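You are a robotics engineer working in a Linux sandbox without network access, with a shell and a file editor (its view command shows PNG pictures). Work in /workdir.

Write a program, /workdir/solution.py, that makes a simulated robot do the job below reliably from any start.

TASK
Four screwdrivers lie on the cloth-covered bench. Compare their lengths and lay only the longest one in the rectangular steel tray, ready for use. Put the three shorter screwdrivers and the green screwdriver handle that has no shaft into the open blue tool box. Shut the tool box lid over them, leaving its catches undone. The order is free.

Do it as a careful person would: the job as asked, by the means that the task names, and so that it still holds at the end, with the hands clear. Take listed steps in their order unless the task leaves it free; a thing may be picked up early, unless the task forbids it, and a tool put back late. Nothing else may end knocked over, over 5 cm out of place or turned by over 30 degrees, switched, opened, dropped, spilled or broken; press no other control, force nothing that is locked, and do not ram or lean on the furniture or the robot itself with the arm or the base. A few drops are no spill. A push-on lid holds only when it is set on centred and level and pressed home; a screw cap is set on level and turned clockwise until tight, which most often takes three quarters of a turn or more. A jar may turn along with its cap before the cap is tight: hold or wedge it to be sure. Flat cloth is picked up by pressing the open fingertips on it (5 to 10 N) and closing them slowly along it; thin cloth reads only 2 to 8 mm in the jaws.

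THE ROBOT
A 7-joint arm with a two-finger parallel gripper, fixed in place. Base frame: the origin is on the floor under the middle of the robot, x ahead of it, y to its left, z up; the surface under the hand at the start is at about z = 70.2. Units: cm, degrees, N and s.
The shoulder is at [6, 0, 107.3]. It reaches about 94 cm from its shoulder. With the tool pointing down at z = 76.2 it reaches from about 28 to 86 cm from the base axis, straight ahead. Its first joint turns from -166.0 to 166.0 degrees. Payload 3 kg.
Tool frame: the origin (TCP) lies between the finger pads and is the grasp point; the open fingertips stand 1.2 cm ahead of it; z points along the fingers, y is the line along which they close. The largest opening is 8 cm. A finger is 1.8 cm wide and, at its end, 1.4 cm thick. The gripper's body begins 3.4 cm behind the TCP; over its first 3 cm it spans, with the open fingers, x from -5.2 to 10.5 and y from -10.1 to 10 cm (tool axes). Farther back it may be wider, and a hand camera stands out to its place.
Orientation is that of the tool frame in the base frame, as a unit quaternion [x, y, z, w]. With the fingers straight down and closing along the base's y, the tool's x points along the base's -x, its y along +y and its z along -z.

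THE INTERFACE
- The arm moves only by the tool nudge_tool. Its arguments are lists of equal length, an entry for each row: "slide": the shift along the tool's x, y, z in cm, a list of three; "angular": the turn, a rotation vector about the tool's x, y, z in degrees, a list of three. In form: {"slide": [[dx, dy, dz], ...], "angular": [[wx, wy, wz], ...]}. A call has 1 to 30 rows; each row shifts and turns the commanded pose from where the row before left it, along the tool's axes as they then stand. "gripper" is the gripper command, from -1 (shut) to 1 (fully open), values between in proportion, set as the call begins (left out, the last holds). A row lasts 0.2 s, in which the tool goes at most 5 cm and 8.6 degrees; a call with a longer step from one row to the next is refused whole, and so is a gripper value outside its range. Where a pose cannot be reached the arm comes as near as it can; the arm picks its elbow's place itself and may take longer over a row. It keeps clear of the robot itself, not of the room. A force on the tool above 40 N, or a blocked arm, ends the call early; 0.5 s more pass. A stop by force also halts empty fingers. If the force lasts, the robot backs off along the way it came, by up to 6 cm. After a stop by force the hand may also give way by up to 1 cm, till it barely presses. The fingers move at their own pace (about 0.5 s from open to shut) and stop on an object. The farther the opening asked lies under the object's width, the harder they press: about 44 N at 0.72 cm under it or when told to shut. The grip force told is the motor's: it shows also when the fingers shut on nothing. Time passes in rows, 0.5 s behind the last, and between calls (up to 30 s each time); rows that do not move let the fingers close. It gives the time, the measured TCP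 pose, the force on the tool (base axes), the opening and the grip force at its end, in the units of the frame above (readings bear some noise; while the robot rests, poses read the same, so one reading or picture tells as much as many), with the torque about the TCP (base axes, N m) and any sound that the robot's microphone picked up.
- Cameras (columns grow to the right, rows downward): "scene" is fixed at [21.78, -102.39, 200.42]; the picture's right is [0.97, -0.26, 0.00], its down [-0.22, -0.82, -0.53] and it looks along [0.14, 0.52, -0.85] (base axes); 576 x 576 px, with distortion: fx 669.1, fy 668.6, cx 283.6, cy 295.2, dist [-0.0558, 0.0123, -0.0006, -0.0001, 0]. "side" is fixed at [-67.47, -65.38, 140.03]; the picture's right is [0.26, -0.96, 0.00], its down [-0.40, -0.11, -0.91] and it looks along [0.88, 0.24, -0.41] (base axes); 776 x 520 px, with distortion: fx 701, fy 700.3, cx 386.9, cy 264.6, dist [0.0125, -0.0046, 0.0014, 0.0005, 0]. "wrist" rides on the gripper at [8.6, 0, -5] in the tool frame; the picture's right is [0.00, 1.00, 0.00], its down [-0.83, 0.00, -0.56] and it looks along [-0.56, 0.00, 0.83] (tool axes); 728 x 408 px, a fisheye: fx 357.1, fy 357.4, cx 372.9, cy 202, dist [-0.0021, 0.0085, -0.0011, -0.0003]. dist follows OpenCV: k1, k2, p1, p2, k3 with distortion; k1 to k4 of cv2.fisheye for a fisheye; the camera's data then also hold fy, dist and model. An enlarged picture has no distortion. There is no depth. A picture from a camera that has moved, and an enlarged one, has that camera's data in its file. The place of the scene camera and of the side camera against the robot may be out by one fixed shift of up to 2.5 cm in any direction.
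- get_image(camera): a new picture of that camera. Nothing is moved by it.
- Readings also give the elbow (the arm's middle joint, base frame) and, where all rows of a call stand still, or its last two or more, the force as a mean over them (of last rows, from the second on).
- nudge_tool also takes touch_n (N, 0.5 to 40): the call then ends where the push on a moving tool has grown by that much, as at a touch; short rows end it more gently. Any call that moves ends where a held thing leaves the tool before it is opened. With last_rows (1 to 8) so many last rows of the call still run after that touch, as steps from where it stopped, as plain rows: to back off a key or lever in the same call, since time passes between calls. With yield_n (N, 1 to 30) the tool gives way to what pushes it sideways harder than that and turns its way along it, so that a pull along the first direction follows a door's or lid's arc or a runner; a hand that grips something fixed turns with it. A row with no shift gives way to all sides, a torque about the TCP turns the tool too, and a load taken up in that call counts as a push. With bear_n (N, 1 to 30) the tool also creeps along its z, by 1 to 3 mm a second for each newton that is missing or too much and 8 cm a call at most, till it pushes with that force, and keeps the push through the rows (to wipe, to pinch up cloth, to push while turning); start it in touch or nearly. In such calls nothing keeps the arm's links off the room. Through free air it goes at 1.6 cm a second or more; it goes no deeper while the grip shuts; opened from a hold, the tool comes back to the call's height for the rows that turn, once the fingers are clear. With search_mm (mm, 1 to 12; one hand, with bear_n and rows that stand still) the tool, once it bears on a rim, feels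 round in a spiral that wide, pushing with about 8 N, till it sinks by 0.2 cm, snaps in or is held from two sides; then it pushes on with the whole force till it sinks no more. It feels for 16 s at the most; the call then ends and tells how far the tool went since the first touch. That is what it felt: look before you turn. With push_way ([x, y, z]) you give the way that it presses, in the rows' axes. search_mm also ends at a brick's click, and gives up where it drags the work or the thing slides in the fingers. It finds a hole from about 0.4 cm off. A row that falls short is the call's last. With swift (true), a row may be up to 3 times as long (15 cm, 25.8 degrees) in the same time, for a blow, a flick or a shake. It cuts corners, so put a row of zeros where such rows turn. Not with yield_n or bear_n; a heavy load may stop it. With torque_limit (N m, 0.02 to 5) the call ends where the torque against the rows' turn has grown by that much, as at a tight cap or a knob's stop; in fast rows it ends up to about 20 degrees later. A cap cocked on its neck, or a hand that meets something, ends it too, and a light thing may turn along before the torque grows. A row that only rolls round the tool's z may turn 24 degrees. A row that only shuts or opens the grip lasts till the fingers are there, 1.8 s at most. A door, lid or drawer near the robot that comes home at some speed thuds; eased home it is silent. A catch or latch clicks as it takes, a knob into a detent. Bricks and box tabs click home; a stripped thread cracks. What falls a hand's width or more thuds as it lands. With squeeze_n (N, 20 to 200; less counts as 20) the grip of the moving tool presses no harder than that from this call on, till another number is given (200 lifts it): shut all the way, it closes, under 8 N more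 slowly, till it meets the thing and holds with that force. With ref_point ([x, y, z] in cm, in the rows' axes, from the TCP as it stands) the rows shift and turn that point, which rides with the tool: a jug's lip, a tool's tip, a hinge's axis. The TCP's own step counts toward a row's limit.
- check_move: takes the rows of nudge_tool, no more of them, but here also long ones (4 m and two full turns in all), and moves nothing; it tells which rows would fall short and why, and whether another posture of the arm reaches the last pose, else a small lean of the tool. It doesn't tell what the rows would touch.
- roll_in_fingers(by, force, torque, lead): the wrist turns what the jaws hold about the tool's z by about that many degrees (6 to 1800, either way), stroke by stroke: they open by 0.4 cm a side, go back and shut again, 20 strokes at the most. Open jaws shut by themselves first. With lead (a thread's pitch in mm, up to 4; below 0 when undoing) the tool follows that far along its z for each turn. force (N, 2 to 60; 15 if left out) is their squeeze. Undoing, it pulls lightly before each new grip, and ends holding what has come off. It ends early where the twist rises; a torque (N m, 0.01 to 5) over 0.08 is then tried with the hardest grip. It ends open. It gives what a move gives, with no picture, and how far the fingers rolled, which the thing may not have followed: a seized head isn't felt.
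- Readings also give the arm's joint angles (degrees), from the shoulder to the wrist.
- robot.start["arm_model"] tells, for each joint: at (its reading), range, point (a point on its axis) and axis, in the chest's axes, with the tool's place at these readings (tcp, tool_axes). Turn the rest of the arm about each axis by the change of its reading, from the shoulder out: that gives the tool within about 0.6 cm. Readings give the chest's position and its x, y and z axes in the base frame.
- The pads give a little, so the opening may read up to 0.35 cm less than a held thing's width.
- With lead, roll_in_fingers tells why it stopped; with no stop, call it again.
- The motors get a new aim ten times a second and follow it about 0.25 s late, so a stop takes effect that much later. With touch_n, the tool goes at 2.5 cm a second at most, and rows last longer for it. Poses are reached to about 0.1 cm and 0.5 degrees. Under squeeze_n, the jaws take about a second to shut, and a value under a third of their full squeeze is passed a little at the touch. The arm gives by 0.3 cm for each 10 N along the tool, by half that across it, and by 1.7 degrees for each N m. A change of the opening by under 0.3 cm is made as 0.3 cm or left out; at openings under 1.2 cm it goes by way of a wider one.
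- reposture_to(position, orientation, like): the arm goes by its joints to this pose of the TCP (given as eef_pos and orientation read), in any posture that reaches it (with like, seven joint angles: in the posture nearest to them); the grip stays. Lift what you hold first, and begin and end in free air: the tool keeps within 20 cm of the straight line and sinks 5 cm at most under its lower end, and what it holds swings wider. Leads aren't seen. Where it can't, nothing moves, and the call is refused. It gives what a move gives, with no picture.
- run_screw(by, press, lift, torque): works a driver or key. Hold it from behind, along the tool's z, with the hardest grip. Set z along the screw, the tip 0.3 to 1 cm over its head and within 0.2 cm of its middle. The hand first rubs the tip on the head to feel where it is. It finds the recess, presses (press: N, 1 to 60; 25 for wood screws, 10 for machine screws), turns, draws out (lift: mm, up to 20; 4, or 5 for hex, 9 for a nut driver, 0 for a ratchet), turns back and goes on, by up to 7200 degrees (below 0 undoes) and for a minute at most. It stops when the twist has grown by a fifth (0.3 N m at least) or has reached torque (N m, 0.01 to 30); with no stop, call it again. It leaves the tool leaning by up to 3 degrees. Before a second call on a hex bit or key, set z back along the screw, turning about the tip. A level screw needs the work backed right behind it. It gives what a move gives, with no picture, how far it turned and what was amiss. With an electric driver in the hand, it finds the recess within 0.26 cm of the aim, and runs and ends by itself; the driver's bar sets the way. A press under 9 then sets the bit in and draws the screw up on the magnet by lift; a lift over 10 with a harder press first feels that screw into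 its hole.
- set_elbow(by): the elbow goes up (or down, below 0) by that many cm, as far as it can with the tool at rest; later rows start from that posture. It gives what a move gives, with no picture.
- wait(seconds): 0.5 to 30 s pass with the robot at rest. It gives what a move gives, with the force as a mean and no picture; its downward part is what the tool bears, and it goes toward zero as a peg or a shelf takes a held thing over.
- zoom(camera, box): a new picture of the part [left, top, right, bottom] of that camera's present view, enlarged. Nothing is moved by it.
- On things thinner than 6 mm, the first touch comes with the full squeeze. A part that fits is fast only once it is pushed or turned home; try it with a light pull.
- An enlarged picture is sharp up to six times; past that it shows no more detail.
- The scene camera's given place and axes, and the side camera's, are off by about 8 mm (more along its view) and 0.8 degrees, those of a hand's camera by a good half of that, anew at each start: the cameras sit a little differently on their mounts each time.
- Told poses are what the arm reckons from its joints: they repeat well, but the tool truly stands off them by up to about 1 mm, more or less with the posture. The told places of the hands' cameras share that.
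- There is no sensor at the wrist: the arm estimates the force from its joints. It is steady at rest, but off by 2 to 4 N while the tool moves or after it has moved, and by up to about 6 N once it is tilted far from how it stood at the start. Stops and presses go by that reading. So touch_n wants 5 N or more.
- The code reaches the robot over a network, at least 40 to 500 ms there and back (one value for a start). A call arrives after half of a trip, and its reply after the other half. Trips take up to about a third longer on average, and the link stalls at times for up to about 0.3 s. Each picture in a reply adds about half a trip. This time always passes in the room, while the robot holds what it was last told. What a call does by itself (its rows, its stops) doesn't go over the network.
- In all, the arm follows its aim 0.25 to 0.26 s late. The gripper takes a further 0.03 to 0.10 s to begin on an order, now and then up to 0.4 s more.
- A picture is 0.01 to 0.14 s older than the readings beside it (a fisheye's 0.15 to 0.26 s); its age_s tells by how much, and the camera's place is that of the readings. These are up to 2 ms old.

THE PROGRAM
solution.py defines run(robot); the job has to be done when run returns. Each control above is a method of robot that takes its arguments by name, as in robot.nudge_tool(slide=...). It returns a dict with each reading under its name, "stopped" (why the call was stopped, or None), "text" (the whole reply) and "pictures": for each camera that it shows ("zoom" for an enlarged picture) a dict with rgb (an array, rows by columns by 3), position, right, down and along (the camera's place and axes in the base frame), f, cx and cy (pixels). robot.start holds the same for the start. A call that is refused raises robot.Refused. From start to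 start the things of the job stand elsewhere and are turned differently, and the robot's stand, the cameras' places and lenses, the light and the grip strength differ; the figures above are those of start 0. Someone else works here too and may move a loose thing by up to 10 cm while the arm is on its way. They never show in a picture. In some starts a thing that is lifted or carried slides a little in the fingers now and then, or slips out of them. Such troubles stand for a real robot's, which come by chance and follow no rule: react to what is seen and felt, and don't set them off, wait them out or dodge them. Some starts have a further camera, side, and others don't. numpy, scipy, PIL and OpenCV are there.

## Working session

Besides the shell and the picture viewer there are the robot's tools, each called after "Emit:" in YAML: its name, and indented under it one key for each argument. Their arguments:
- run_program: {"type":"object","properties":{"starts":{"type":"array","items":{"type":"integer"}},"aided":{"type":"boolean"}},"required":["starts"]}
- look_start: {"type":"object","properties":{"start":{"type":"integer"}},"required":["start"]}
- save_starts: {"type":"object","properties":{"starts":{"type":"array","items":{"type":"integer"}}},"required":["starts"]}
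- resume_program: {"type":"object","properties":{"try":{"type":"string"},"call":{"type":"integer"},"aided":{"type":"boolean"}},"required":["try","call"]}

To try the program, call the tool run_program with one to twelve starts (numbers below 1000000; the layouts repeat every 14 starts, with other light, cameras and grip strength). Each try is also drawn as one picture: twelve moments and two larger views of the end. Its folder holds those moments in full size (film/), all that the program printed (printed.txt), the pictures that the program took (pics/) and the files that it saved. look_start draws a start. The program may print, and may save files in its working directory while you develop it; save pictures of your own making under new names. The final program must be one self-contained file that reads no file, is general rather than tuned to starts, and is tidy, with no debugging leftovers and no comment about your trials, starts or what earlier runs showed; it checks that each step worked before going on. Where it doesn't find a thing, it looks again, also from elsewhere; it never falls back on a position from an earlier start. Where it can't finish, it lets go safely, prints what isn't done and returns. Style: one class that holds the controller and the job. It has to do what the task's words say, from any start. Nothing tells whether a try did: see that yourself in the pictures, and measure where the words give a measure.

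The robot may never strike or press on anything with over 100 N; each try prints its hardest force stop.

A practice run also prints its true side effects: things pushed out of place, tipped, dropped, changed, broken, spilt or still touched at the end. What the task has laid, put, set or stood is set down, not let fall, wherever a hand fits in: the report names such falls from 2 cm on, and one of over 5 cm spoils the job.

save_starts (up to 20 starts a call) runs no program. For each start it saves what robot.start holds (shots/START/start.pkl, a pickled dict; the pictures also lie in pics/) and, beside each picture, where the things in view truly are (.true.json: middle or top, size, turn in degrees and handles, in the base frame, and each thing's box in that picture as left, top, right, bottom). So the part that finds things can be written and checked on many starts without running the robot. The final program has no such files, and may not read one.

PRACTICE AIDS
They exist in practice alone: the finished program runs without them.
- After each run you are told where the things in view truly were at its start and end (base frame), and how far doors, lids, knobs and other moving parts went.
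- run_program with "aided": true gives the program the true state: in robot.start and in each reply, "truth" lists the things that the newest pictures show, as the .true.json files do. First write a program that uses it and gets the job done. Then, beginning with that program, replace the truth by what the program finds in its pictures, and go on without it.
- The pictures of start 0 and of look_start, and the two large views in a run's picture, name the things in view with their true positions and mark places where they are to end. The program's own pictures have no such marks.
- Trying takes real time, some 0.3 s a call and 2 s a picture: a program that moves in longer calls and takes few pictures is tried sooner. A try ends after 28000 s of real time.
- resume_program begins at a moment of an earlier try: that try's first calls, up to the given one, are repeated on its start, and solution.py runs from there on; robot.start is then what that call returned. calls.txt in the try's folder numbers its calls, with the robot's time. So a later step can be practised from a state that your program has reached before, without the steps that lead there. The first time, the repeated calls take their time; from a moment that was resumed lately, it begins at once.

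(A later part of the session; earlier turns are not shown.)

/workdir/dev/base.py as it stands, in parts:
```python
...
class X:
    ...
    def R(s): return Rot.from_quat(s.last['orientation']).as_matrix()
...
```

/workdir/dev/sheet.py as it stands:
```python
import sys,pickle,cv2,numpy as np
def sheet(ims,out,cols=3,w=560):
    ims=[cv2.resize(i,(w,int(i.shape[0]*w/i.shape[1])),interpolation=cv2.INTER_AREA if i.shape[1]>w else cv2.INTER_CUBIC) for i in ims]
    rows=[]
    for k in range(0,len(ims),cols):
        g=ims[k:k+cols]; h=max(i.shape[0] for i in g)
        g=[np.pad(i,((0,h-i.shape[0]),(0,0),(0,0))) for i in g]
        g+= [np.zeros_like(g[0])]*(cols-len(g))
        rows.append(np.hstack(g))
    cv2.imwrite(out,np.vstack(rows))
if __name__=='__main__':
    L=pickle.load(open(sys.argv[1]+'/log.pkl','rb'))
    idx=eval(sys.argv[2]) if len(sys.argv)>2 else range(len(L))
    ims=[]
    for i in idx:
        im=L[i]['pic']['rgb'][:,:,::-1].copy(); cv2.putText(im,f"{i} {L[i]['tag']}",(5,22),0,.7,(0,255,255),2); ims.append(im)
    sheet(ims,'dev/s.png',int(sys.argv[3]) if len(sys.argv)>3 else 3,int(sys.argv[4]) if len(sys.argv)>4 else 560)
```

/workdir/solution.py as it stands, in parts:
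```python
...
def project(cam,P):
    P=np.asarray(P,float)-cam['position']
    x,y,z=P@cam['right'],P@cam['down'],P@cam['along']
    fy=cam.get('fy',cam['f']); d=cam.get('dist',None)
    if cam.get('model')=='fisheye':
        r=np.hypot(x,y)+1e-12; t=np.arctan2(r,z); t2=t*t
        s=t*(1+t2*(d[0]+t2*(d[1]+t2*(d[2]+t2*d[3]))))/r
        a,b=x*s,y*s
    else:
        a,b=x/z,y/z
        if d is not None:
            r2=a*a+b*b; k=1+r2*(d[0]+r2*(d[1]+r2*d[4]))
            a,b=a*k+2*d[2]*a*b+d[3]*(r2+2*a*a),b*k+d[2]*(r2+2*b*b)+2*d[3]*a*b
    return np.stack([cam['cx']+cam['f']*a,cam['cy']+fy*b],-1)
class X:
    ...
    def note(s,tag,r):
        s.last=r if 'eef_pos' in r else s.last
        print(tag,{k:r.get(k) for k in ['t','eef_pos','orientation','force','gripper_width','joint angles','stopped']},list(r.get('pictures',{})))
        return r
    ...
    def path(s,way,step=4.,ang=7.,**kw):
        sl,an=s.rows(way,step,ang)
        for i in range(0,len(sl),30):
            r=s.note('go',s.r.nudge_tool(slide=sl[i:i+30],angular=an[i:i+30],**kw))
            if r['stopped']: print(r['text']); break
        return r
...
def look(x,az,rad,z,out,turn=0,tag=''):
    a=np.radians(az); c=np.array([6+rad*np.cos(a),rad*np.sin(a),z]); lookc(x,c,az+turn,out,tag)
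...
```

```bash
mkdir -p /workdir/dev/parts && cd /workdir
cat > dev/parts/1_head.py <<'E'
"""Lay the longest screwdriver in the steel tray, put the rest in the tool box and shut its lid.

The hand camera surveys the bench. Its pictures give the tools, the tray, the box and a depth map
of all else that stands about. Each grip, set-down and way between them is planned against that
map, and looked at before and after. Units are cm and degrees, in the robot's base frame.
"""
from types import SimpleNamespace

import cv2
import numpy as np
from scipy import ndimage
from scipy.optimize import least_squares
from scipy.spatial.transform import Rotation

X, Y, Z = np.eye(3)
BENCH = 70.2
CAMERA = np.array([8.6, 0, -5])
CAMERA_PITCH = 34

# A colour is a range of log(red/green), of log(blue/green) and of log(red/the cloth's red).
COLOURS = {
    'red': ((.42, 9), (-9, .15), (.3, 9)),
    'yellow': ((-.22, .3), (-9, -.65), (.3, 9)),
    'brown': ((.05, .38), (-.36, 0), (.15, 1.5)),
    'green': ((-9, -.15), (-9, -.25), (-9, .6)),
    'blue': ((-9, 0), (.22, 9), (-9, 9)),
}
# Handles by colour, measured from the butt: length, radius, height of the axis when lying,
# the stretches that show the colour and the stretch to grip.
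HANDLES = {
    'yellow': dict(handle=11, radius=1.45, rise=1.25, bands=[(0, 11)], grip=(4, 5.8), shaft=True),
    'brown': dict(handle=7.2, radius=.8, rise=.7, bands=[(0, 7.2)], grip=(2.2, 4), shaft=True),
    'red': dict(handle=6.7, radius=1.05, rise=.9, bands=[(0, 6.7)], grip=(2, 3.4), shaft=True),
    'green': dict(handle=9.2, radius=1.25, rise=1.05, bands=[(0, 9.2)], grip=(4, 5.2), shaft=False),
    'blue': dict(handle=5.3, radius=1.8, rise=1.65, bands=[(0, 1.3), (4.1, 5.3)], grip=(2.2, 3.1),
                 shaft=True),
}
# Half sizes of the floor and of the rim, and the heights of both over the bench.
TRAY = dict(inner=np.array([12.6, 7.1]), outer=np.array([13.7, 8.1]), floor=.4, rim=2.8)
BOX = dict(inner=np.array([17.3, 8.2]), outer=np.array([17.9, 8.85]), floor=.4, rim=9.4)
HINGE = np.array([0, 9.1, 9.4])
# The lid's frame has x along the hinge, y toward the hinge and z out of the lid's top.
LID_LAYERS = ((.05, 0), (3.3, .55), (5.2, 1.05))
LID_HALF = np.array([17.9, 8.9])
KEEPER = np.array([10, -19, 1.35])
KEEPER_WIDTH = 3.6

# Balls (x, y, z, radius) that cover the hand in the tool frame, and one finger from its pad on.
HAND = np.array([(0, y, z, 2.2) for y in np.linspace(-8, 8, 7) for z in (-5.5, -9.2)] + [
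    (0, -9.1, -4.4, 1.2), (0, 9.1, -4.4, 1.2), (-3.9, 0, -6, 1.7), (-3.9, 0, -7.6, 1.7),
    (9.4, 0, -7, 2.1), (6.5, 0, -8.5, 1.1), (4, 0, -9.7, 1.2), (0, 6.5, -13.7, 2.6),
    (0, 0, -14, 4.6), (0, 0, -19, 4.6), (0, 0, -24.5, 4.6)])
FINGER = np.array([(-.35, .7, .55, .7), (.35, .7, .55, .7), (0, .95, -.9, 1), (0, 1.45, -2.5, 1.3)])
# Balls (back from the wrist, along the sixth joint's axis, radius) that cover the forearm.
FOREARM = np.array([(32, 0, 5.8), (27, 0, 5.8), (22.5, .5, 5.5), (19, 3.5, 4.2), (16, .5, 4.5),
                    (15, 6.5, 3), (11, 1, 4.2), (11.5, 8, 2.9), (8, 9, 2.9), (6, 1, 4.4),
                    (4.5, 9.5, 3.2), (0, 9, 4.7), (0, 4, 4.7), (0, -1.5, 4.7)])
MAP_CORNER = np.array([0, -110, 70.])
MAP_SHAPE = (112, 190, 56)


def unit(vector):
    return vector / np.linalg.norm(vector, axis=-1, keepdims=True)


def step(value, width):
    """Rises from 0 to 1 over that width as the value passes zero."""
    return np.clip(value / width + .5, 0, 1)


def over(value, limit=0):
    return np.maximum(value - limit, 0)


def turn(axis, degrees):
    """Rotation matrices about one axis, for any array of angles."""
    cross = np.array([[0, -axis[2], axis[1]], [axis[2], 0, -axis[0]], [-axis[1], axis[0], 0]])
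    angle = np.radians(degrees)[..., None, None]
    return np.eye(3) + np.sin(angle) * cross + (1 - np.cos(angle)) * (cross @ cross)


def apply(matrix, vector):
    return (matrix @ vector[..., None])[..., 0]


def aim(yaw, pitch):
    """Tool axes with the camera toward yaw and the fingers swung by pitch from down toward it."""
    return turn(Z, yaw) @ turn(-Y, pitch) * [1, -1, -1]


def block_gap(points, half, rounding=0):
    """Signed distance from points to a rounded block or rectangle about the origin."""
    out = np.abs(points) - (np.asarray(half) - rounding)
    return np.sqrt((over(out) ** 2).sum(-1)) + np.minimum(out.max(-1), 0) - rounding


def contrast(gap, depth, margin):
    """Kernel that weighs a band inside an outline against a band outside it."""
    inside = step(-gap, .25) * step(gap + depth, .25)
    outside = step(gap, .25) * step(margin - gap, .25)
    return inside / inside.sum() - outside / outside.sum()


E
cat > dev/parts/2_init.py <<'E'
class Job:
    """The controller of the arm, and the job that it does."""

    def __init__(self, robot):
        self.robot = robot
        self.state = robot.start
        self.random = np.random.default_rng(0)
        model = robot.start['arm_model']
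        chest, chest_axes = np.array(robot.start['chest position']), np.array(robot.start['chest axes'])
        self.rest = np.array(model['at'])
        self.low, self.high = np.array(model['range']).T
        self.joint_points = np.array(model['point']) @ chest_axes + chest
        self.joint_axes = unit(np.array(model['axis']) @ chest_axes)
        self.rest_tcp = np.array(model['tcp']) @ chest_axes + chest
        self.rest_axes = Rotation.from_matrix((np.array(model['tool_axes']) @ chest_axes).T).as_matrix()
        self.shoulder = self.joint_points[1]
        self.lens = robot.start['pictures']['wrist']
        self.mount = np.zeros(6)
        self.cloth = np.full(3, 45.)
        self.bench = BENCH
        self.clutter = np.full(MAP_SHAPE, 99, np.float32)
        self.tools = [SimpleNamespace(colour=colour, butt=None, yaw=0., length=look['handle'],
                                      home=None, tries=0, **look) for colour, look in HANDLES.items()]
        self.tray = SimpleNamespace(name='tray', place=None, yaw=0., **TRAY)
        self.box = SimpleNamespace(name='tool box', place=None, yaw=0., lid=90., **BOX)
        self.held = None

E
cat > dev/parts/3_see.py <<'E'
    # ---- Pictures ----

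    def photo(self):
        """A picture from the hand camera at rest, with a mask that leaves out the fingers."""
        self.state = self.robot.wait(seconds=.5)
        picture = self.robot.get_image(camera='wrist')['pictures']['wrist']
        axes = np.array([picture['right'], picture['down'], picture['along']]).T
        view = SimpleNamespace(rgb=picture['rgb'], place=np.array(picture['position']),
                               axes=Rotation.from_matrix(axes).as_matrix())
        view.clear = np.zeros(view.rgb.shape[:2], np.uint8)
        view.clear[2:-2, 2:-2] = 1
        place, axes = self.camera(view)
        fingers = self.fingers(self.state['gripper_width'])
        for ball, radius in zip(fingers[:, :3] @ self.axes.T + self.tcp - place, fingers[:, 3]):
            size = 1.6 * radius * self.lens['f'] / np.linalg.norm(ball)
            cv2.circle(view.clear, self.pixels(ball @ axes).astype(int).tolist(), int(size), 0, -1)
        return view

    def camera(self, view):
        """The camera's true place and axes, with the error of its mount taken out."""
        error = Rotation.from_rotvec(self.mount[3:], degrees=True).as_matrix()
        return view.place + view.axes @ self.mount[:3], view.axes @ error

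    def pixels(self, rays):
        lens, k = self.lens, self.lens['dist']
        off_axis = np.hypot(rays[..., :1], rays[..., 1:2]) + 1e-9
        angle = np.arctan2(off_axis, rays[..., 2:])
        bent = angle * np.polyval([k[3], k[2], k[1], k[0], 1], angle ** 2)
        return rays[..., :2] * bent / off_axis * [lens['f'], lens['fy']] + [lens['cx'], lens['cy']]

    def sample(self, view, points):
        """The colours that a view shows at a grid of points, with the cloth made grey, and
        which of the points it shows."""
        place, axes = self.camera(view)
        where = self.pixels((points - place) @ axes).astype(np.float32)
        rgb = cv2.remap(view.rgb, where, None, cv2.INTER_LINEAR) * (45 / self.cloth).astype(np.float32)
        return rgb, cv2.remap(view.clear, where, None, cv2.INTER_NEAREST) > 0

    def blend(self, views, points):
        """The mean of views on a level grid, the steepest counting most. What lies at the
        grid's height stays sharp and all else blurs."""
        total, weight = 0, 0
        for view in views:
            rgb, seen = self.sample(view, points)
            share = (seen * unit(view.place - points)[..., 2] ** 4)[..., None]
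            total, weight = total + share * rgb, weight + share
        seen = weight > 0
        return np.where(seen, total / (weight + 1e-9), 45).astype(np.float32), seen[..., 0]

    @staticmethod
    def grid(centre, reach, spacing):
        count = np.ceil(np.broadcast_to(reach, 2) / spacing).astype(int)
        x, y = np.mgrid[-count[0]:count[0] + 1, -count[1]:count[1] + 1] * spacing
        return np.stack([x, y, 0 * x], -1) + centre

    @staticmethod
    def shows(rgb, colour):
        """How well each pixel has that colour, from 0 to 1."""
        red, green, blue = np.moveaxis(np.log(rgb + 10), -1, 0)
        fit = 1
        for value, (low, high), width in zip((red - green, blue - green, red - np.log(55)),
                                             COLOURS[colour], (.1, .12, .25)):
            fit = fit * step(np.minimum(value - low, high - value), width)
        return fit.astype(np.float32)

    @staticmethod
    def thin_steel(rgb, spacing):
        """How much each pixel belongs to a thin bright line, from 0 to 1."""
        disc = cv2.getStructuringElement(cv2.MORPH_ELLIPSE, (int(1.2 / spacing) | 1,) * 2)
        return step(cv2.morphologyEx(np.log(rgb[..., 0] + 10), cv2.MORPH_TOPHAT, disc) - .3, .3)

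    # ---- Calibration and the depth map ----

    def calibrate(self, views):
        """Find the error of the camera's mount and the bench's height by making the cloth's
        pattern agree between views, and take the cloth's colour as grey."""
        spacing, half = .2, 12
        for slack in (14, 4):
            points = self.grid(np.array([45, -30, self.bench]), (35, 60), spacing)
            flats, cloth = [], []
            for view in views:
                rgb, seen = self.sample(view, points)
                seen &= unit(view.place - points)[..., 2] > .64
                cloth.append(rgb[seen][::20] * self.cloth / 45)
                room = ndimage.minimum_filter(seen, 2 * (slack + half) + 1, mode='constant')
                flats.append((cv2.GaussianBlur(rgb[..., 1], (0, 0), 1), room.astype(np.uint8)))
            matches = []
            for i, (flat, room) in enumerate(flats):
                corners = cv2.goodFeaturesToTrack(flat, 120, .02, 12, mask=room, blockSize=7)
                for column, row in [] if corners is None else corners[:, 0].astype(int):
                    patch = flat[row - half:row + half + 1, column - half:column + half + 1]
                    for j in [j for j in range(i + 1, len(views)) if flats[j][1][row, column]]:
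                        reach = half + slack
                        shift = self.patch_shift(patch, flats[j][0][row - reach:row + reach + 1,
                                                                    column - reach:column + reach + 1])
                        if shift is not None:
                            spot = points[row, column]
                            matches.append((i, j, *spot, *spot + np.append(shift, 0) * spacing))
            if len(matches) >= 40:
                self.fit_mount(views, np.array(matches))
        cloth = np.concatenate(cloth)
        cloth = cloth[cloth[:, 0] < np.percentile(cloth[:, 0], 60)]
        tint = np.ptp(np.log(cloth + 10), axis=1)
        self.cloth = np.median(cloth[tint < np.percentile(tint, 60)], axis=0)

    @staticmethod
    def patch_shift(patch, around):
        fit = cv2.matchTemplate(around, patch, cv2.TM_CCOEFF_NORMED)
        peak = np.array(np.unravel_index(fit.argmax(), fit.shape))
        if fit.max() < .93 or peak.min() == 0 or peak.max() == len(fit) - 1:
            return None
        before, after = (fit[tuple((peak + sign * np.eye(2, dtype=int)).T)] for sign in (-1, 1))
        return peak - len(fit) // 2 + .5 * (before - after) / (before + after - 2 * fit.max() - 1e-9)

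    def fit_mount(self, views, matches):
        pairs, spots = matches[:, :2].astype(int), matches[:, 2:].reshape(-1, 2, 3)

        def cameras():
            return (np.array(part)[pairs] for part in zip(*map(self.camera, views)))

        place, axes = cameras()
        rays = apply(axes.swapaxes(-1, -2), spots - place)

        def misfit(errors):
            self.mount = errors[:6]
            place, axes = cameras()
            way = apply(axes, rays)
            hits = place + way * (BENCH + errors[6] - place[..., 2:]) / way[..., 2:]
            return np.append((hits[:, 0] - hits[:, 1])[:, :2], errors * [.1, .1, .1, .1, .1, .1, .5])

        errors = np.append(self.mount, self.bench - BENCH)
        for loss in ('soft_l1', 'cauchy'):
            errors = least_squares(misfit, errors, loss=loss, f_scale=.1).x
        self.mount = errors[:6]
        self.bench = BENCH + (errors[6] if abs(errors[6]) > .5 else 0)

    def depth(self, first, second):
        """Depths from two neighbouring views (0 where unknown), and the camera they belong to."""
        (place, axes), (other, other_axes) = self.camera(first), self.camera(second)
        across = unit(other - place)
        down = unit(np.cross(axes[:, 2] + other_axes[:, 2], across))
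        axes = np.array([across, down, np.cross(across, down)]).T
        focal, width, height = 260, 600, 364
        scale = focal * np.linalg.norm(other - place)
        extra = int(np.ceil(scale / 17 / 16)) * 16
        rows, columns = np.mgrid[:height, :extra + width]
        rays = np.stack([columns - extra - width / 2, rows - height / 2, focal + 0 * rows], -1) / focal
        pictures, masks = [], []
        for view, origin in ((first, place), (second, other)):
            rgb, seen = self.sample(view, origin + rays @ axes.T)
            rgb = np.where(seen[..., None], rgb, self.random.uniform(20, 90, rgb.shape))
            pictures.append(np.clip(20 * np.sqrt(cv2.GaussianBlur(rgb, (0, 0), .7)), 0, 255).astype(np.uint8))
            masks.append(ndimage.minimum_filter(seen, 9))
        matcher = cv2.StereoSGBM_create(0, extra, 5, P1=600, P2=4000, disp12MaxDiff=1, preFilterCap=31,
                                        uniquenessRatio=12, speckleWindowSize=120, speckleRange=1,
                                        mode=cv2.STEREO_SGBM_MODE_HH)
        shift = matcher.compute(*pictures) / 16
        sound = (shift > 4) & masks[0] & masks[1][rows, over(columns - over(shift)).astype(int)]
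        depths = np.where(sound, scale / np.maximum(shift, 1), 0)[:, extra:]
        return SimpleNamespace(depths=depths, rays=rays[:, extra:], place=place, axes=axes, focal=focal)

    def map_room(self, pairs):
        """The cells that hold something. What lies under them is solid too, unless it was seen through."""
        cells = np.moveaxis(np.indices(MAP_SHAPE), 0, -1) + MAP_CORNER
        hits, misses = np.zeros((2, *MAP_SHAPE), np.int8)
        for pair in pairs:
            eye = self.depth(*pair)
            points = (eye.rays * eye.depths[..., None])[eye.depths > 0] @ eye.axes.T + eye.place
            index = np.rint(points - MAP_CORNER).astype(int)
            count = np.zeros(MAP_SHAPE, np.float32)
            np.add.at(count, tuple(index[((index >= 0) & (index < MAP_SHAPE)).all(1)].T), 1)
            hits += (count > 0) & (27 * ndimage.uniform_filter(count, 3) > 20)
            local = ((cells - eye.place) @ eye.axes).reshape(MAP_SHAPE[0], -1, 3).astype(np.float32)
            where = eye.focal * local[..., :2] / np.maximum(local[..., 2:], 1)
            where += np.array(eye.depths.shape[::-1], np.float32) / 2
            nearest = ndimage.minimum_filter(eye.depths, 3).astype(np.float32)
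            beyond = cv2.remap(nearest, where, None, cv2.INTER_NEAREST) - local[..., 2]
            misses += ((beyond > 2) & (local[..., 2] > 1)).reshape(MAP_SHAPE)
        self.dbg = hits, misses
        support = ndimage.maximum_filter(hits, 3)
        surface = (hits > 0) & (support > misses) & (cells[..., 2] > self.bench + 1.5)
        labels, _ = ndimage.label(surface, np.ones((3, 3, 3)))
        surface &= (np.bincount(labels.ravel(), hits.ravel()) >= 40)[labels]
        return surface, misses > 0

E
cat > dev/build.sh <<'E'
cd /workdir && cat dev/parts/*.py > dev/job.py
E
cat > dev/fake.py <<'E'
import sys,pickle,glob,time,os; sys.path.insert(0,'/workdir/dev')
os.system('sh /workdir/dev/build.sh')
import numpy as np,cv2
from scipy.spatial.transform import Rotation as Rot
from job import *
from sheet import sheet
if not hasattr(Job,'tcp'):
    Job.tcp=property(lambda s:np.array(s.state['eef_pos'])); Job.axes=property(lambda s:Rot.from_quat(s.state['orientation']).as_matrix())
    Job.fingers=staticmethod(lambda w:np.vstack([(FINGER+[0,w/2,0,0])*[1,s,1,1] for s in (1,-1)]))
NAMES={'yellow':'large screwdriver','brown':'thin screwdriver','red':'short screwdriver','green':'screwdriver handle','blue':'stubby screwdriver'}
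class Fake:
    Refused=ValueError
    def __init__(s,run):
        s.L=pickle.load(open(run+'/log.pkl','rb')); s.T=s.L.pop(); s.i=0
        s.start=pickle.load(open('/workdir/shots/%d/start.pkl'%(int(run.split('start')[1])%14),'rb')); s.start['pictures']['wrist']=s.L[0]['pic']
    def wait(s,seconds):
        l=s.L[s.i]; return {'eef_pos':l['p'],'orientation':Rot.from_matrix(l['R']).as_quat(),'gripper_width':0 if s.i<21 else 8,'joint angles':l['q']}
    def get_image(s,camera):
        s.i+=1; return {'pictures':{'wrist':s.L[s.i-1]['pic']}}
def load(run,cal=True):
    r=Fake(run); j=Job(r); V=[j.photo() for _ in r.L]
    if cal: j.calibrate([V[i] for i in (0,1,3,5,7,12,14)])
    return j,V,r.T
RUNS=sorted(glob.glob('/workdir/runs/008_*'))
E
cat > dev/t_cal.py <<'E'
from fake import *
ims=[]
for run in RUNS:
    t=time.time(); j,V,T=load(run); print(run[-2:],j.mount.round(2),j.bench,j.cloth.round(),round(time.time()-t,1))
    if len(ims)<6:
        for i in (5,24): ims.append((V[i].rgb*(.4+.6*V[i].clear[...,None])*1.5).clip(0,255).astype(np.uint8)[...,::-1])
sheet(ims,'dev/s.png',2,560)
E
python3 dev/t_cal.py
```

```text
43 [ 0.23 -0.25 -0.07  0.19 -0.24 -0.01] 70.2 [33. 33. 32.] 1.3
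44 [ 0.3   0.47 -1.24 -0.43  0.26  0.37] 70.2 [40. 42. 39.] 1.3
45 [ 0.59 -0.64 -0.59 -0.75 -0.12 -0.29] 70.2 [42. 42. 39.] 1.3
47 [-0.08  0.2  -0.   -0.1  -0.4   0.04] 70.2 [30. 31. 28.] 1.0
48 [ 0.08  0.05 -0.04 -0.28 -0.41 -0.03] 70.2 [37. 38. 36.] 1.0
49 [-0.01  0.24 -0.27 -0.49 -0.08 -0.04] 70.2 [35. 35. 33.] 1.0
50 [-0.04  0.28 -0.3  -0.03 -0.27 -0.27] 70.2 [32. 32. 31.] 1.3
51 [ 0.29 -0.02 -0.27 -0.14 -0.09  0.05] 70.2 [42. 43. 39.] 1.2
52 [-0.03  0.23  0.05  0.08  0.11 -0.03] 70.2 [46. 48. 44.] 1.0
54 [-0.01  0.67 -0.4  -0.08 -0.35 -0.07] 70.2 [36. 37. 34.] 0.9
```

View /workdir/dev/s.png

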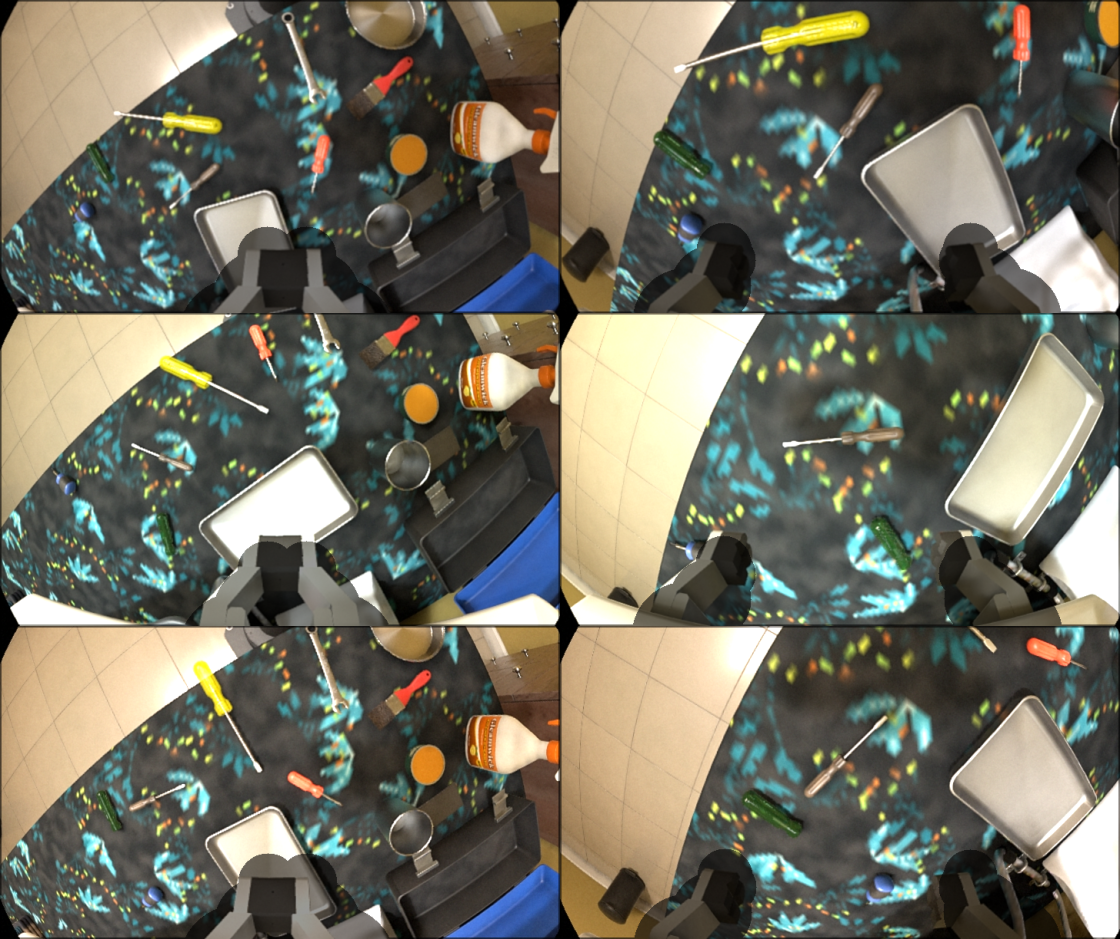

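```bash
cd /workdir && python3 - <<'E'
import pickle,numpy as np,glob
from scipy.spatial.transform import Rotation as Rot
for i in range(20):
    s=pickle.load(open(f'shots/{i}/start.pkl','rb')); c=s['pictures']['wrist']; R=Rot.from_quat(s['orientation']).as_matrix()
    print(i,(R.T@(np.array(c['position'])-s['eef_pos'])).round(2),(R.T@c['along']).round(3),(R.T@c['right']).round(3),c['f'],c['cx'],c['cy'],c['rgb'].shape,c.get('model'),s['eef_pos'],s['chest position'],list(s['pictures']))
for run in sorted(glob.glob('runs/008*')):
    l=pickle.load(open(run+'/log.pkl','rb'))[5]; c=l['pic']; R=l['R']
    print(run,(R.T@(np.array(c['position'])-l['p'])).round(2),(R.T@c['along']).round(3),c['f'],c['cy'])
E
```

```text
0 [ 8.62  0.05 -5.14] [-0.561 -0.001  0.828] [0.001 1.    0.001] 357.1 372.9 202.0 (408, 728, 3) fisheye [41.56, -13.83, 115.89] [0.01, -0.0, 107.31] ['scene', 'wrist', 'side']
1 [ 8.66 -0.03 -5.13] [-0.562  0.001  0.827] [-0.     1.    -0.002] 357.1 372.9 202.0 (408, 728, 3) fisheye [42.77, -5.86, 115.8] [-0.0, -0.0, 107.33] ['scene', 'wrist', 'side']
2 [ 8.6   0.02 -5.13] [-0.562  0.     0.827] [0.001 1.    0.001] 357.1 372.9 202.0 (408, 728, 3) fisheye [33.96, -23.47, 114.75] [0.01, -0.0, 107.3] ['scene', 'wrist', 'side']
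3 [ 8.67 -0.01 -5.2 ] [-0.561  0.001  0.828] [0.002 1.    0.   ] 357.1 372.9 202.0 (408, 728, 3) fisheye [28.28, -35.95, 121.3] [0.01, 0.01, 107.31] ['scene', 'wrist', 'side']
4 [ 8.65 -0.01 -5.16] [-0.563 -0.001  0.827] [-0.001  1.    -0.   ] 357.1 372.9 202.0 (408, 728, 3) fisheye [37.2, -6.61, 119.53] [0.0, -0.0, 107.3] ['scene', 'wrist', 'side']
5 [ 8.63 -0.07 -5.17] [-0.562 -0.     0.827] [-0.001  1.    -0.   ] 357.1 372.9 202.0 (408, 728, 3) fisheye [42.01, 11.92, 114.23] [0.0, -0.01, 107.27] ['scene', 'wrist', 'side']
6 [ 8.64 -0.01 -5.16] [-0.562 -0.001  0.827] [-0.001  1.     0.001] 357.1 372.9 202.0 (408, 728, 3) fisheye [45.55, 9.49, 120.08] [-0.0, 0.01, 107.29] ['scene', 'wrist', 'side']
7 [ 8.61  0.02 -5.17] [-0.562 -0.001  0.828] [0.001 1.    0.001] 357.1 372.9 202.0 (408, 728, 3) fisheye [35.42, 25.49, 114.3] [-0.01, -0.0, 107.3] ['scene', 'wrist', 'side']
8 [ 8.63  0.03 -5.12] [-0.563 -0.     0.826] [0. 1. 0.] 357.1 372.9 202.0 (408, 728, 3) fisheye [34.31, -15.81, 115.47] [0.03, -0.01, 107.3] ['scene', 'wrist', 'side']
9 [ 8.65 -0.01 -5.17] [-0.563  0.001  0.826] [ 0.001  1.    -0.   ] 357.1 372.9 202.0 (408, 728, 3) fisheye [48.75, -0.9, 119.42] [0.0, -0.01, 107.29] ['scene', 'wrist', 'side']
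10 [ 8.64 -0.04 -5.14] [-0.563 -0.001  0.827] [0.001 1.    0.001] 357.1 372.9 202.0 (408, 728, 3) fisheye [37.03, -5.16, 120.85] [-0.0, -0.01, 107.29] ['scene', 'wrist', 'side']
11 [ 8.57 -0.01 -5.17] [-0.562  0.     0.827] [-0.     1.    -0.001] 357.1 372.9 202.0 (408, 728, 3) fisheye [36.4, -24.45, 115.1] [0.0, 0.01, 107.3] ['scene', 'wrist', 'side']
12 [ 8.62  0.01 -5.17] [-0.563  0.002  0.826] [ 0.     1.    -0.003] 357.1 372.9 202.0 (408, 728, 3) fisheye [23.63, -32.33, 116.52] [0.01, 0.02, 107.3] ['scene', 'wrist', 'side']
13 [ 8.66 -0.02 -5.18] [-0.563 -0.     0.827] [0.001 1.    0.   ] 357.1 372.9 202.0 (408, 728, 3) fisheye [27.08, -35.1, 117.01] [-0.0, -0.01, 107.3] ['scene', 'wrist', 'side']
14 [ 8.66 -0.   -5.15] [-0.563  0.     0.826] [-0.     1.    -0.001] 357.1 372.9 202.0 (408, 728, 3) fisheye [36.75, 8.86, 112.35] [0.0, 0.01, 107.3] ['scene', 'wrist', 'side']
15 [ 8.61 -0.01 -5.15] [-0.563 -0.001  0.826] [-0.  1.  0.] 357.1 372.9 202.0 (408, 728, 3) fisheye [41.88, 12.87, 122.25] [0.01, -0.0, 107.32] ['scene', 'wrist', 'side']
16 [ 8.65  0.01 -5.19] [-0.562 -0.001  0.827] [0.    1.    0.001] 357.1 372.9 202.0 (408, 728, 3) fisheye [22.84, -46.07, 114.64] [0.01, 0.02, 107.28] ['scene', 'wrist', 'side']
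17 [ 8.61 -0.07 -5.15] [-0.563  0.     0.827] [-0.     1.    -0.001] 357.1 372.9 202.0 (408, 728, 3) fisheye [47.77, 8.54, 116.85] [0.0, -0.01, 107.29] ['scene', 'wrist', 'side']
18 [ 8.59 -0.03 -5.09] [-0.561 -0.     0.828] [0.001 1.    0.001] 357.1 372.9 202.0 (408, 728, 3) fisheye [31.49, -30.59, 116.28] [-0.0, 0.01, 107.3] ['scene', 'wrist', 'side']
19 [ 8.66 -0.02 -5.12] [-0.562 -0.002  0.827] [-0.001  1.     0.001] 357.1 372.9 202.0 (408, 728, 3) fisheye [40.32, -4.57, 113.7] [0.01, 0.0, 107.3] ['scene', 'wrist', 'side']
runs/008_start43 [ 8.65 -0.01 -5.13] [-0.563  0.001  0.827] 357.1 202.0
runs/008_start44 [ 8.62 -0.   -5.06] [-0.563 -0.001  0.826] 357.1 202.0
runs/008_start45 [ 8.67 -0.02 -5.11] [-0.563 -0.001  0.827] 357.1 202.0
runs/008_start47 [ 8.65  0.02 -5.18] [-0.563 -0.001  0.826] 357.1 202.0
runs/008_start48 [ 8.64 -0.01 -5.17] [-0.563 -0.     0.827] 357.1 202.0
runs/008_start49 [ 8.68  0.03 -5.18] [-0.561 -0.     0.828] 357.1 202.0
runs/008_start50 [ 8.68  0.04 -5.13] [-0.565  0.001  0.825] 357.1 202.0
runs/008_start51 [ 8.71  0.03 -5.12] [-0.563 -0.002  0.827] 357.1 202.0
runs/008_start52 [ 8.7  -0.02 -5.15] [-0.563 -0.     0.826] 357.1 202.0
runs/008_start54 [ 8.65 -0.04 -5.14] [-0.563  0.001  0.827] 357.1 202.0
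```

```bash
cd /workdir && python3 - <<'E'
import re
p='dev/parts/3_see.py'; s=open(p).read()
a=s.index('    def photo(self):'); b=s.index('    def blend(')
s=s[:a]+'''    def photo(self):
        """A picture from the hand camera at rest, with the fingers' place in it."""
        self.state = self.robot.wait(seconds=.5)
        picture = self.robot.get_image(camera='wrist')['pictures']['wrist']
        axes = np.array([picture['right'], picture['down'], picture['along']]).T
        fingers = self.fingers(self.state['gripper_width'])
        fingers[:, :3] = fingers[:, :3] @ self.axes.T + self.tcp
        return SimpleNamespace(rgb=picture['rgb'], place=np.array(picture['position']),
                               axes=Rotation.from_matrix(axes).as_matrix(), fingers=fingers)

    def camera(self, view):
        """The camera's true place and axes, with the error of its mount taken out."""
        error = Rotation.from_rotvec(self.mount[3:], degrees=True).as_matrix()
        return view.place + view.axes @ self.mount[:3], view.axes @ error

    def sample(self, view, points):
        """The colours that a view shows at a grid of points, with the cloth made grey, and which
        of the points it shows: those in the fisheye's circle that the hand leaves free."""
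        place, axes = self.camera(view)
        lens, k = self.lens, self.lens['dist']
        rays = unit(((points - place) @ axes).astype(np.float32))
        off_axis = np.hypot(rays[..., :1], rays[..., 1:2]) + 1e-9
        angle = np.arctan2(off_axis, rays[..., 2:])
        bent = angle * np.polyval([k[3], k[2], k[1], k[0], 1], angle ** 2)
        where = rays[..., :2] * bent / off_axis * [lens['f'], lens['fy']] + [lens['cx'], lens['cy']]
        rgb = cv2.remap(view.rgb, where.astype(np.float32), None, cv2.INTER_LINEAR)
        seen = ((where > 1) & (where < np.array(view.rgb.shape[1::-1]) - 2)).all(-1)
        seen &= (rays[..., 2] > .48) & (rays[..., 1] < .65 * rays[..., 2])
        for ball, radius in zip((view.fingers[:, :3] - place) @ axes, view.fingers[:, 3]):
            seen &= rays @ ball < np.sqrt(ball @ ball - (radius + .35) ** 2)
        return rgb * (45 / self.cloth).astype(np.float32), seen

'''+s[b:]
open(p,'w').write(s)
E
cat > dev/t_map.py <<'E'
from fake import *
ims=[]
for run in RUNS:
    j,V,T=load(run); t=time.time()
    surf,free=j.map_room([(V[i],V[i+1]) for i in range(2,9)]+[(V[i+1],V[i]) for i in range(10,17)])
    print(run[-2:],j.mount.round(2),round(time.time()-t,1),surf.sum())
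    pickle.dump((surf,free,j.dbg),open('/tmp/map%s.pkl'%run[-2:],'wb'))
    H=(surf*np.arange(surf.shape[2])).max(2)
    im=cv2.resize(cv2.applyColorMap(np.clip(H*7,0,255).astype(np.uint8),cv2.COLORMAP_TURBO),None,fx=3,fy=3,interpolation=0)
    for n in ('spray bottle','steel tumbler','grease tin','steel parts dish'):
        if n in T: c=(np.array(T[n]['centre'])-MAP_CORNER+.5)*3; cv2.circle(im,(int(c[1]),int(c[0])),int(T[n]['size'][0]*1.5),(255,255,255),1)
    cv2.putText(im,run[-2:],(5,20),0,.7,(255,255,255),2); ims.append(im)
sheet(ims,'dev/s.png',3,570)
E
python3 dev/t_map.py
```

```text
43 [ 0.24 -0.26 -0.07  0.18 -0.24 -0.02] 8.5 20084
44 [ 0.3   0.47 -1.24 -0.43  0.26  0.37] 8.4 19517
45 [ 0.59 -0.65 -0.59 -0.76 -0.12 -0.3 ] 7.6 21834
47 [-0.08  0.2   0.   -0.1  -0.4   0.04] 7.4 19867
48 [ 0.08  0.04 -0.04 -0.28 -0.41 -0.03] 7.9 21825
49 [-0.01  0.24 -0.27 -0.49 -0.08 -0.04] 8.1 19589
50 [-0.04  0.28 -0.29 -0.03 -0.28 -0.27] 8.3 20032
51 [ 0.29 -0.02 -0.27 -0.15 -0.09  0.05] 8.2 16376
52 [-0.04  0.23  0.04  0.08  0.12 -0.03] 9.5 21825
54 [-0.01  0.67 -0.39 -0.08 -0.35 -0.07] 8.4 18868
```

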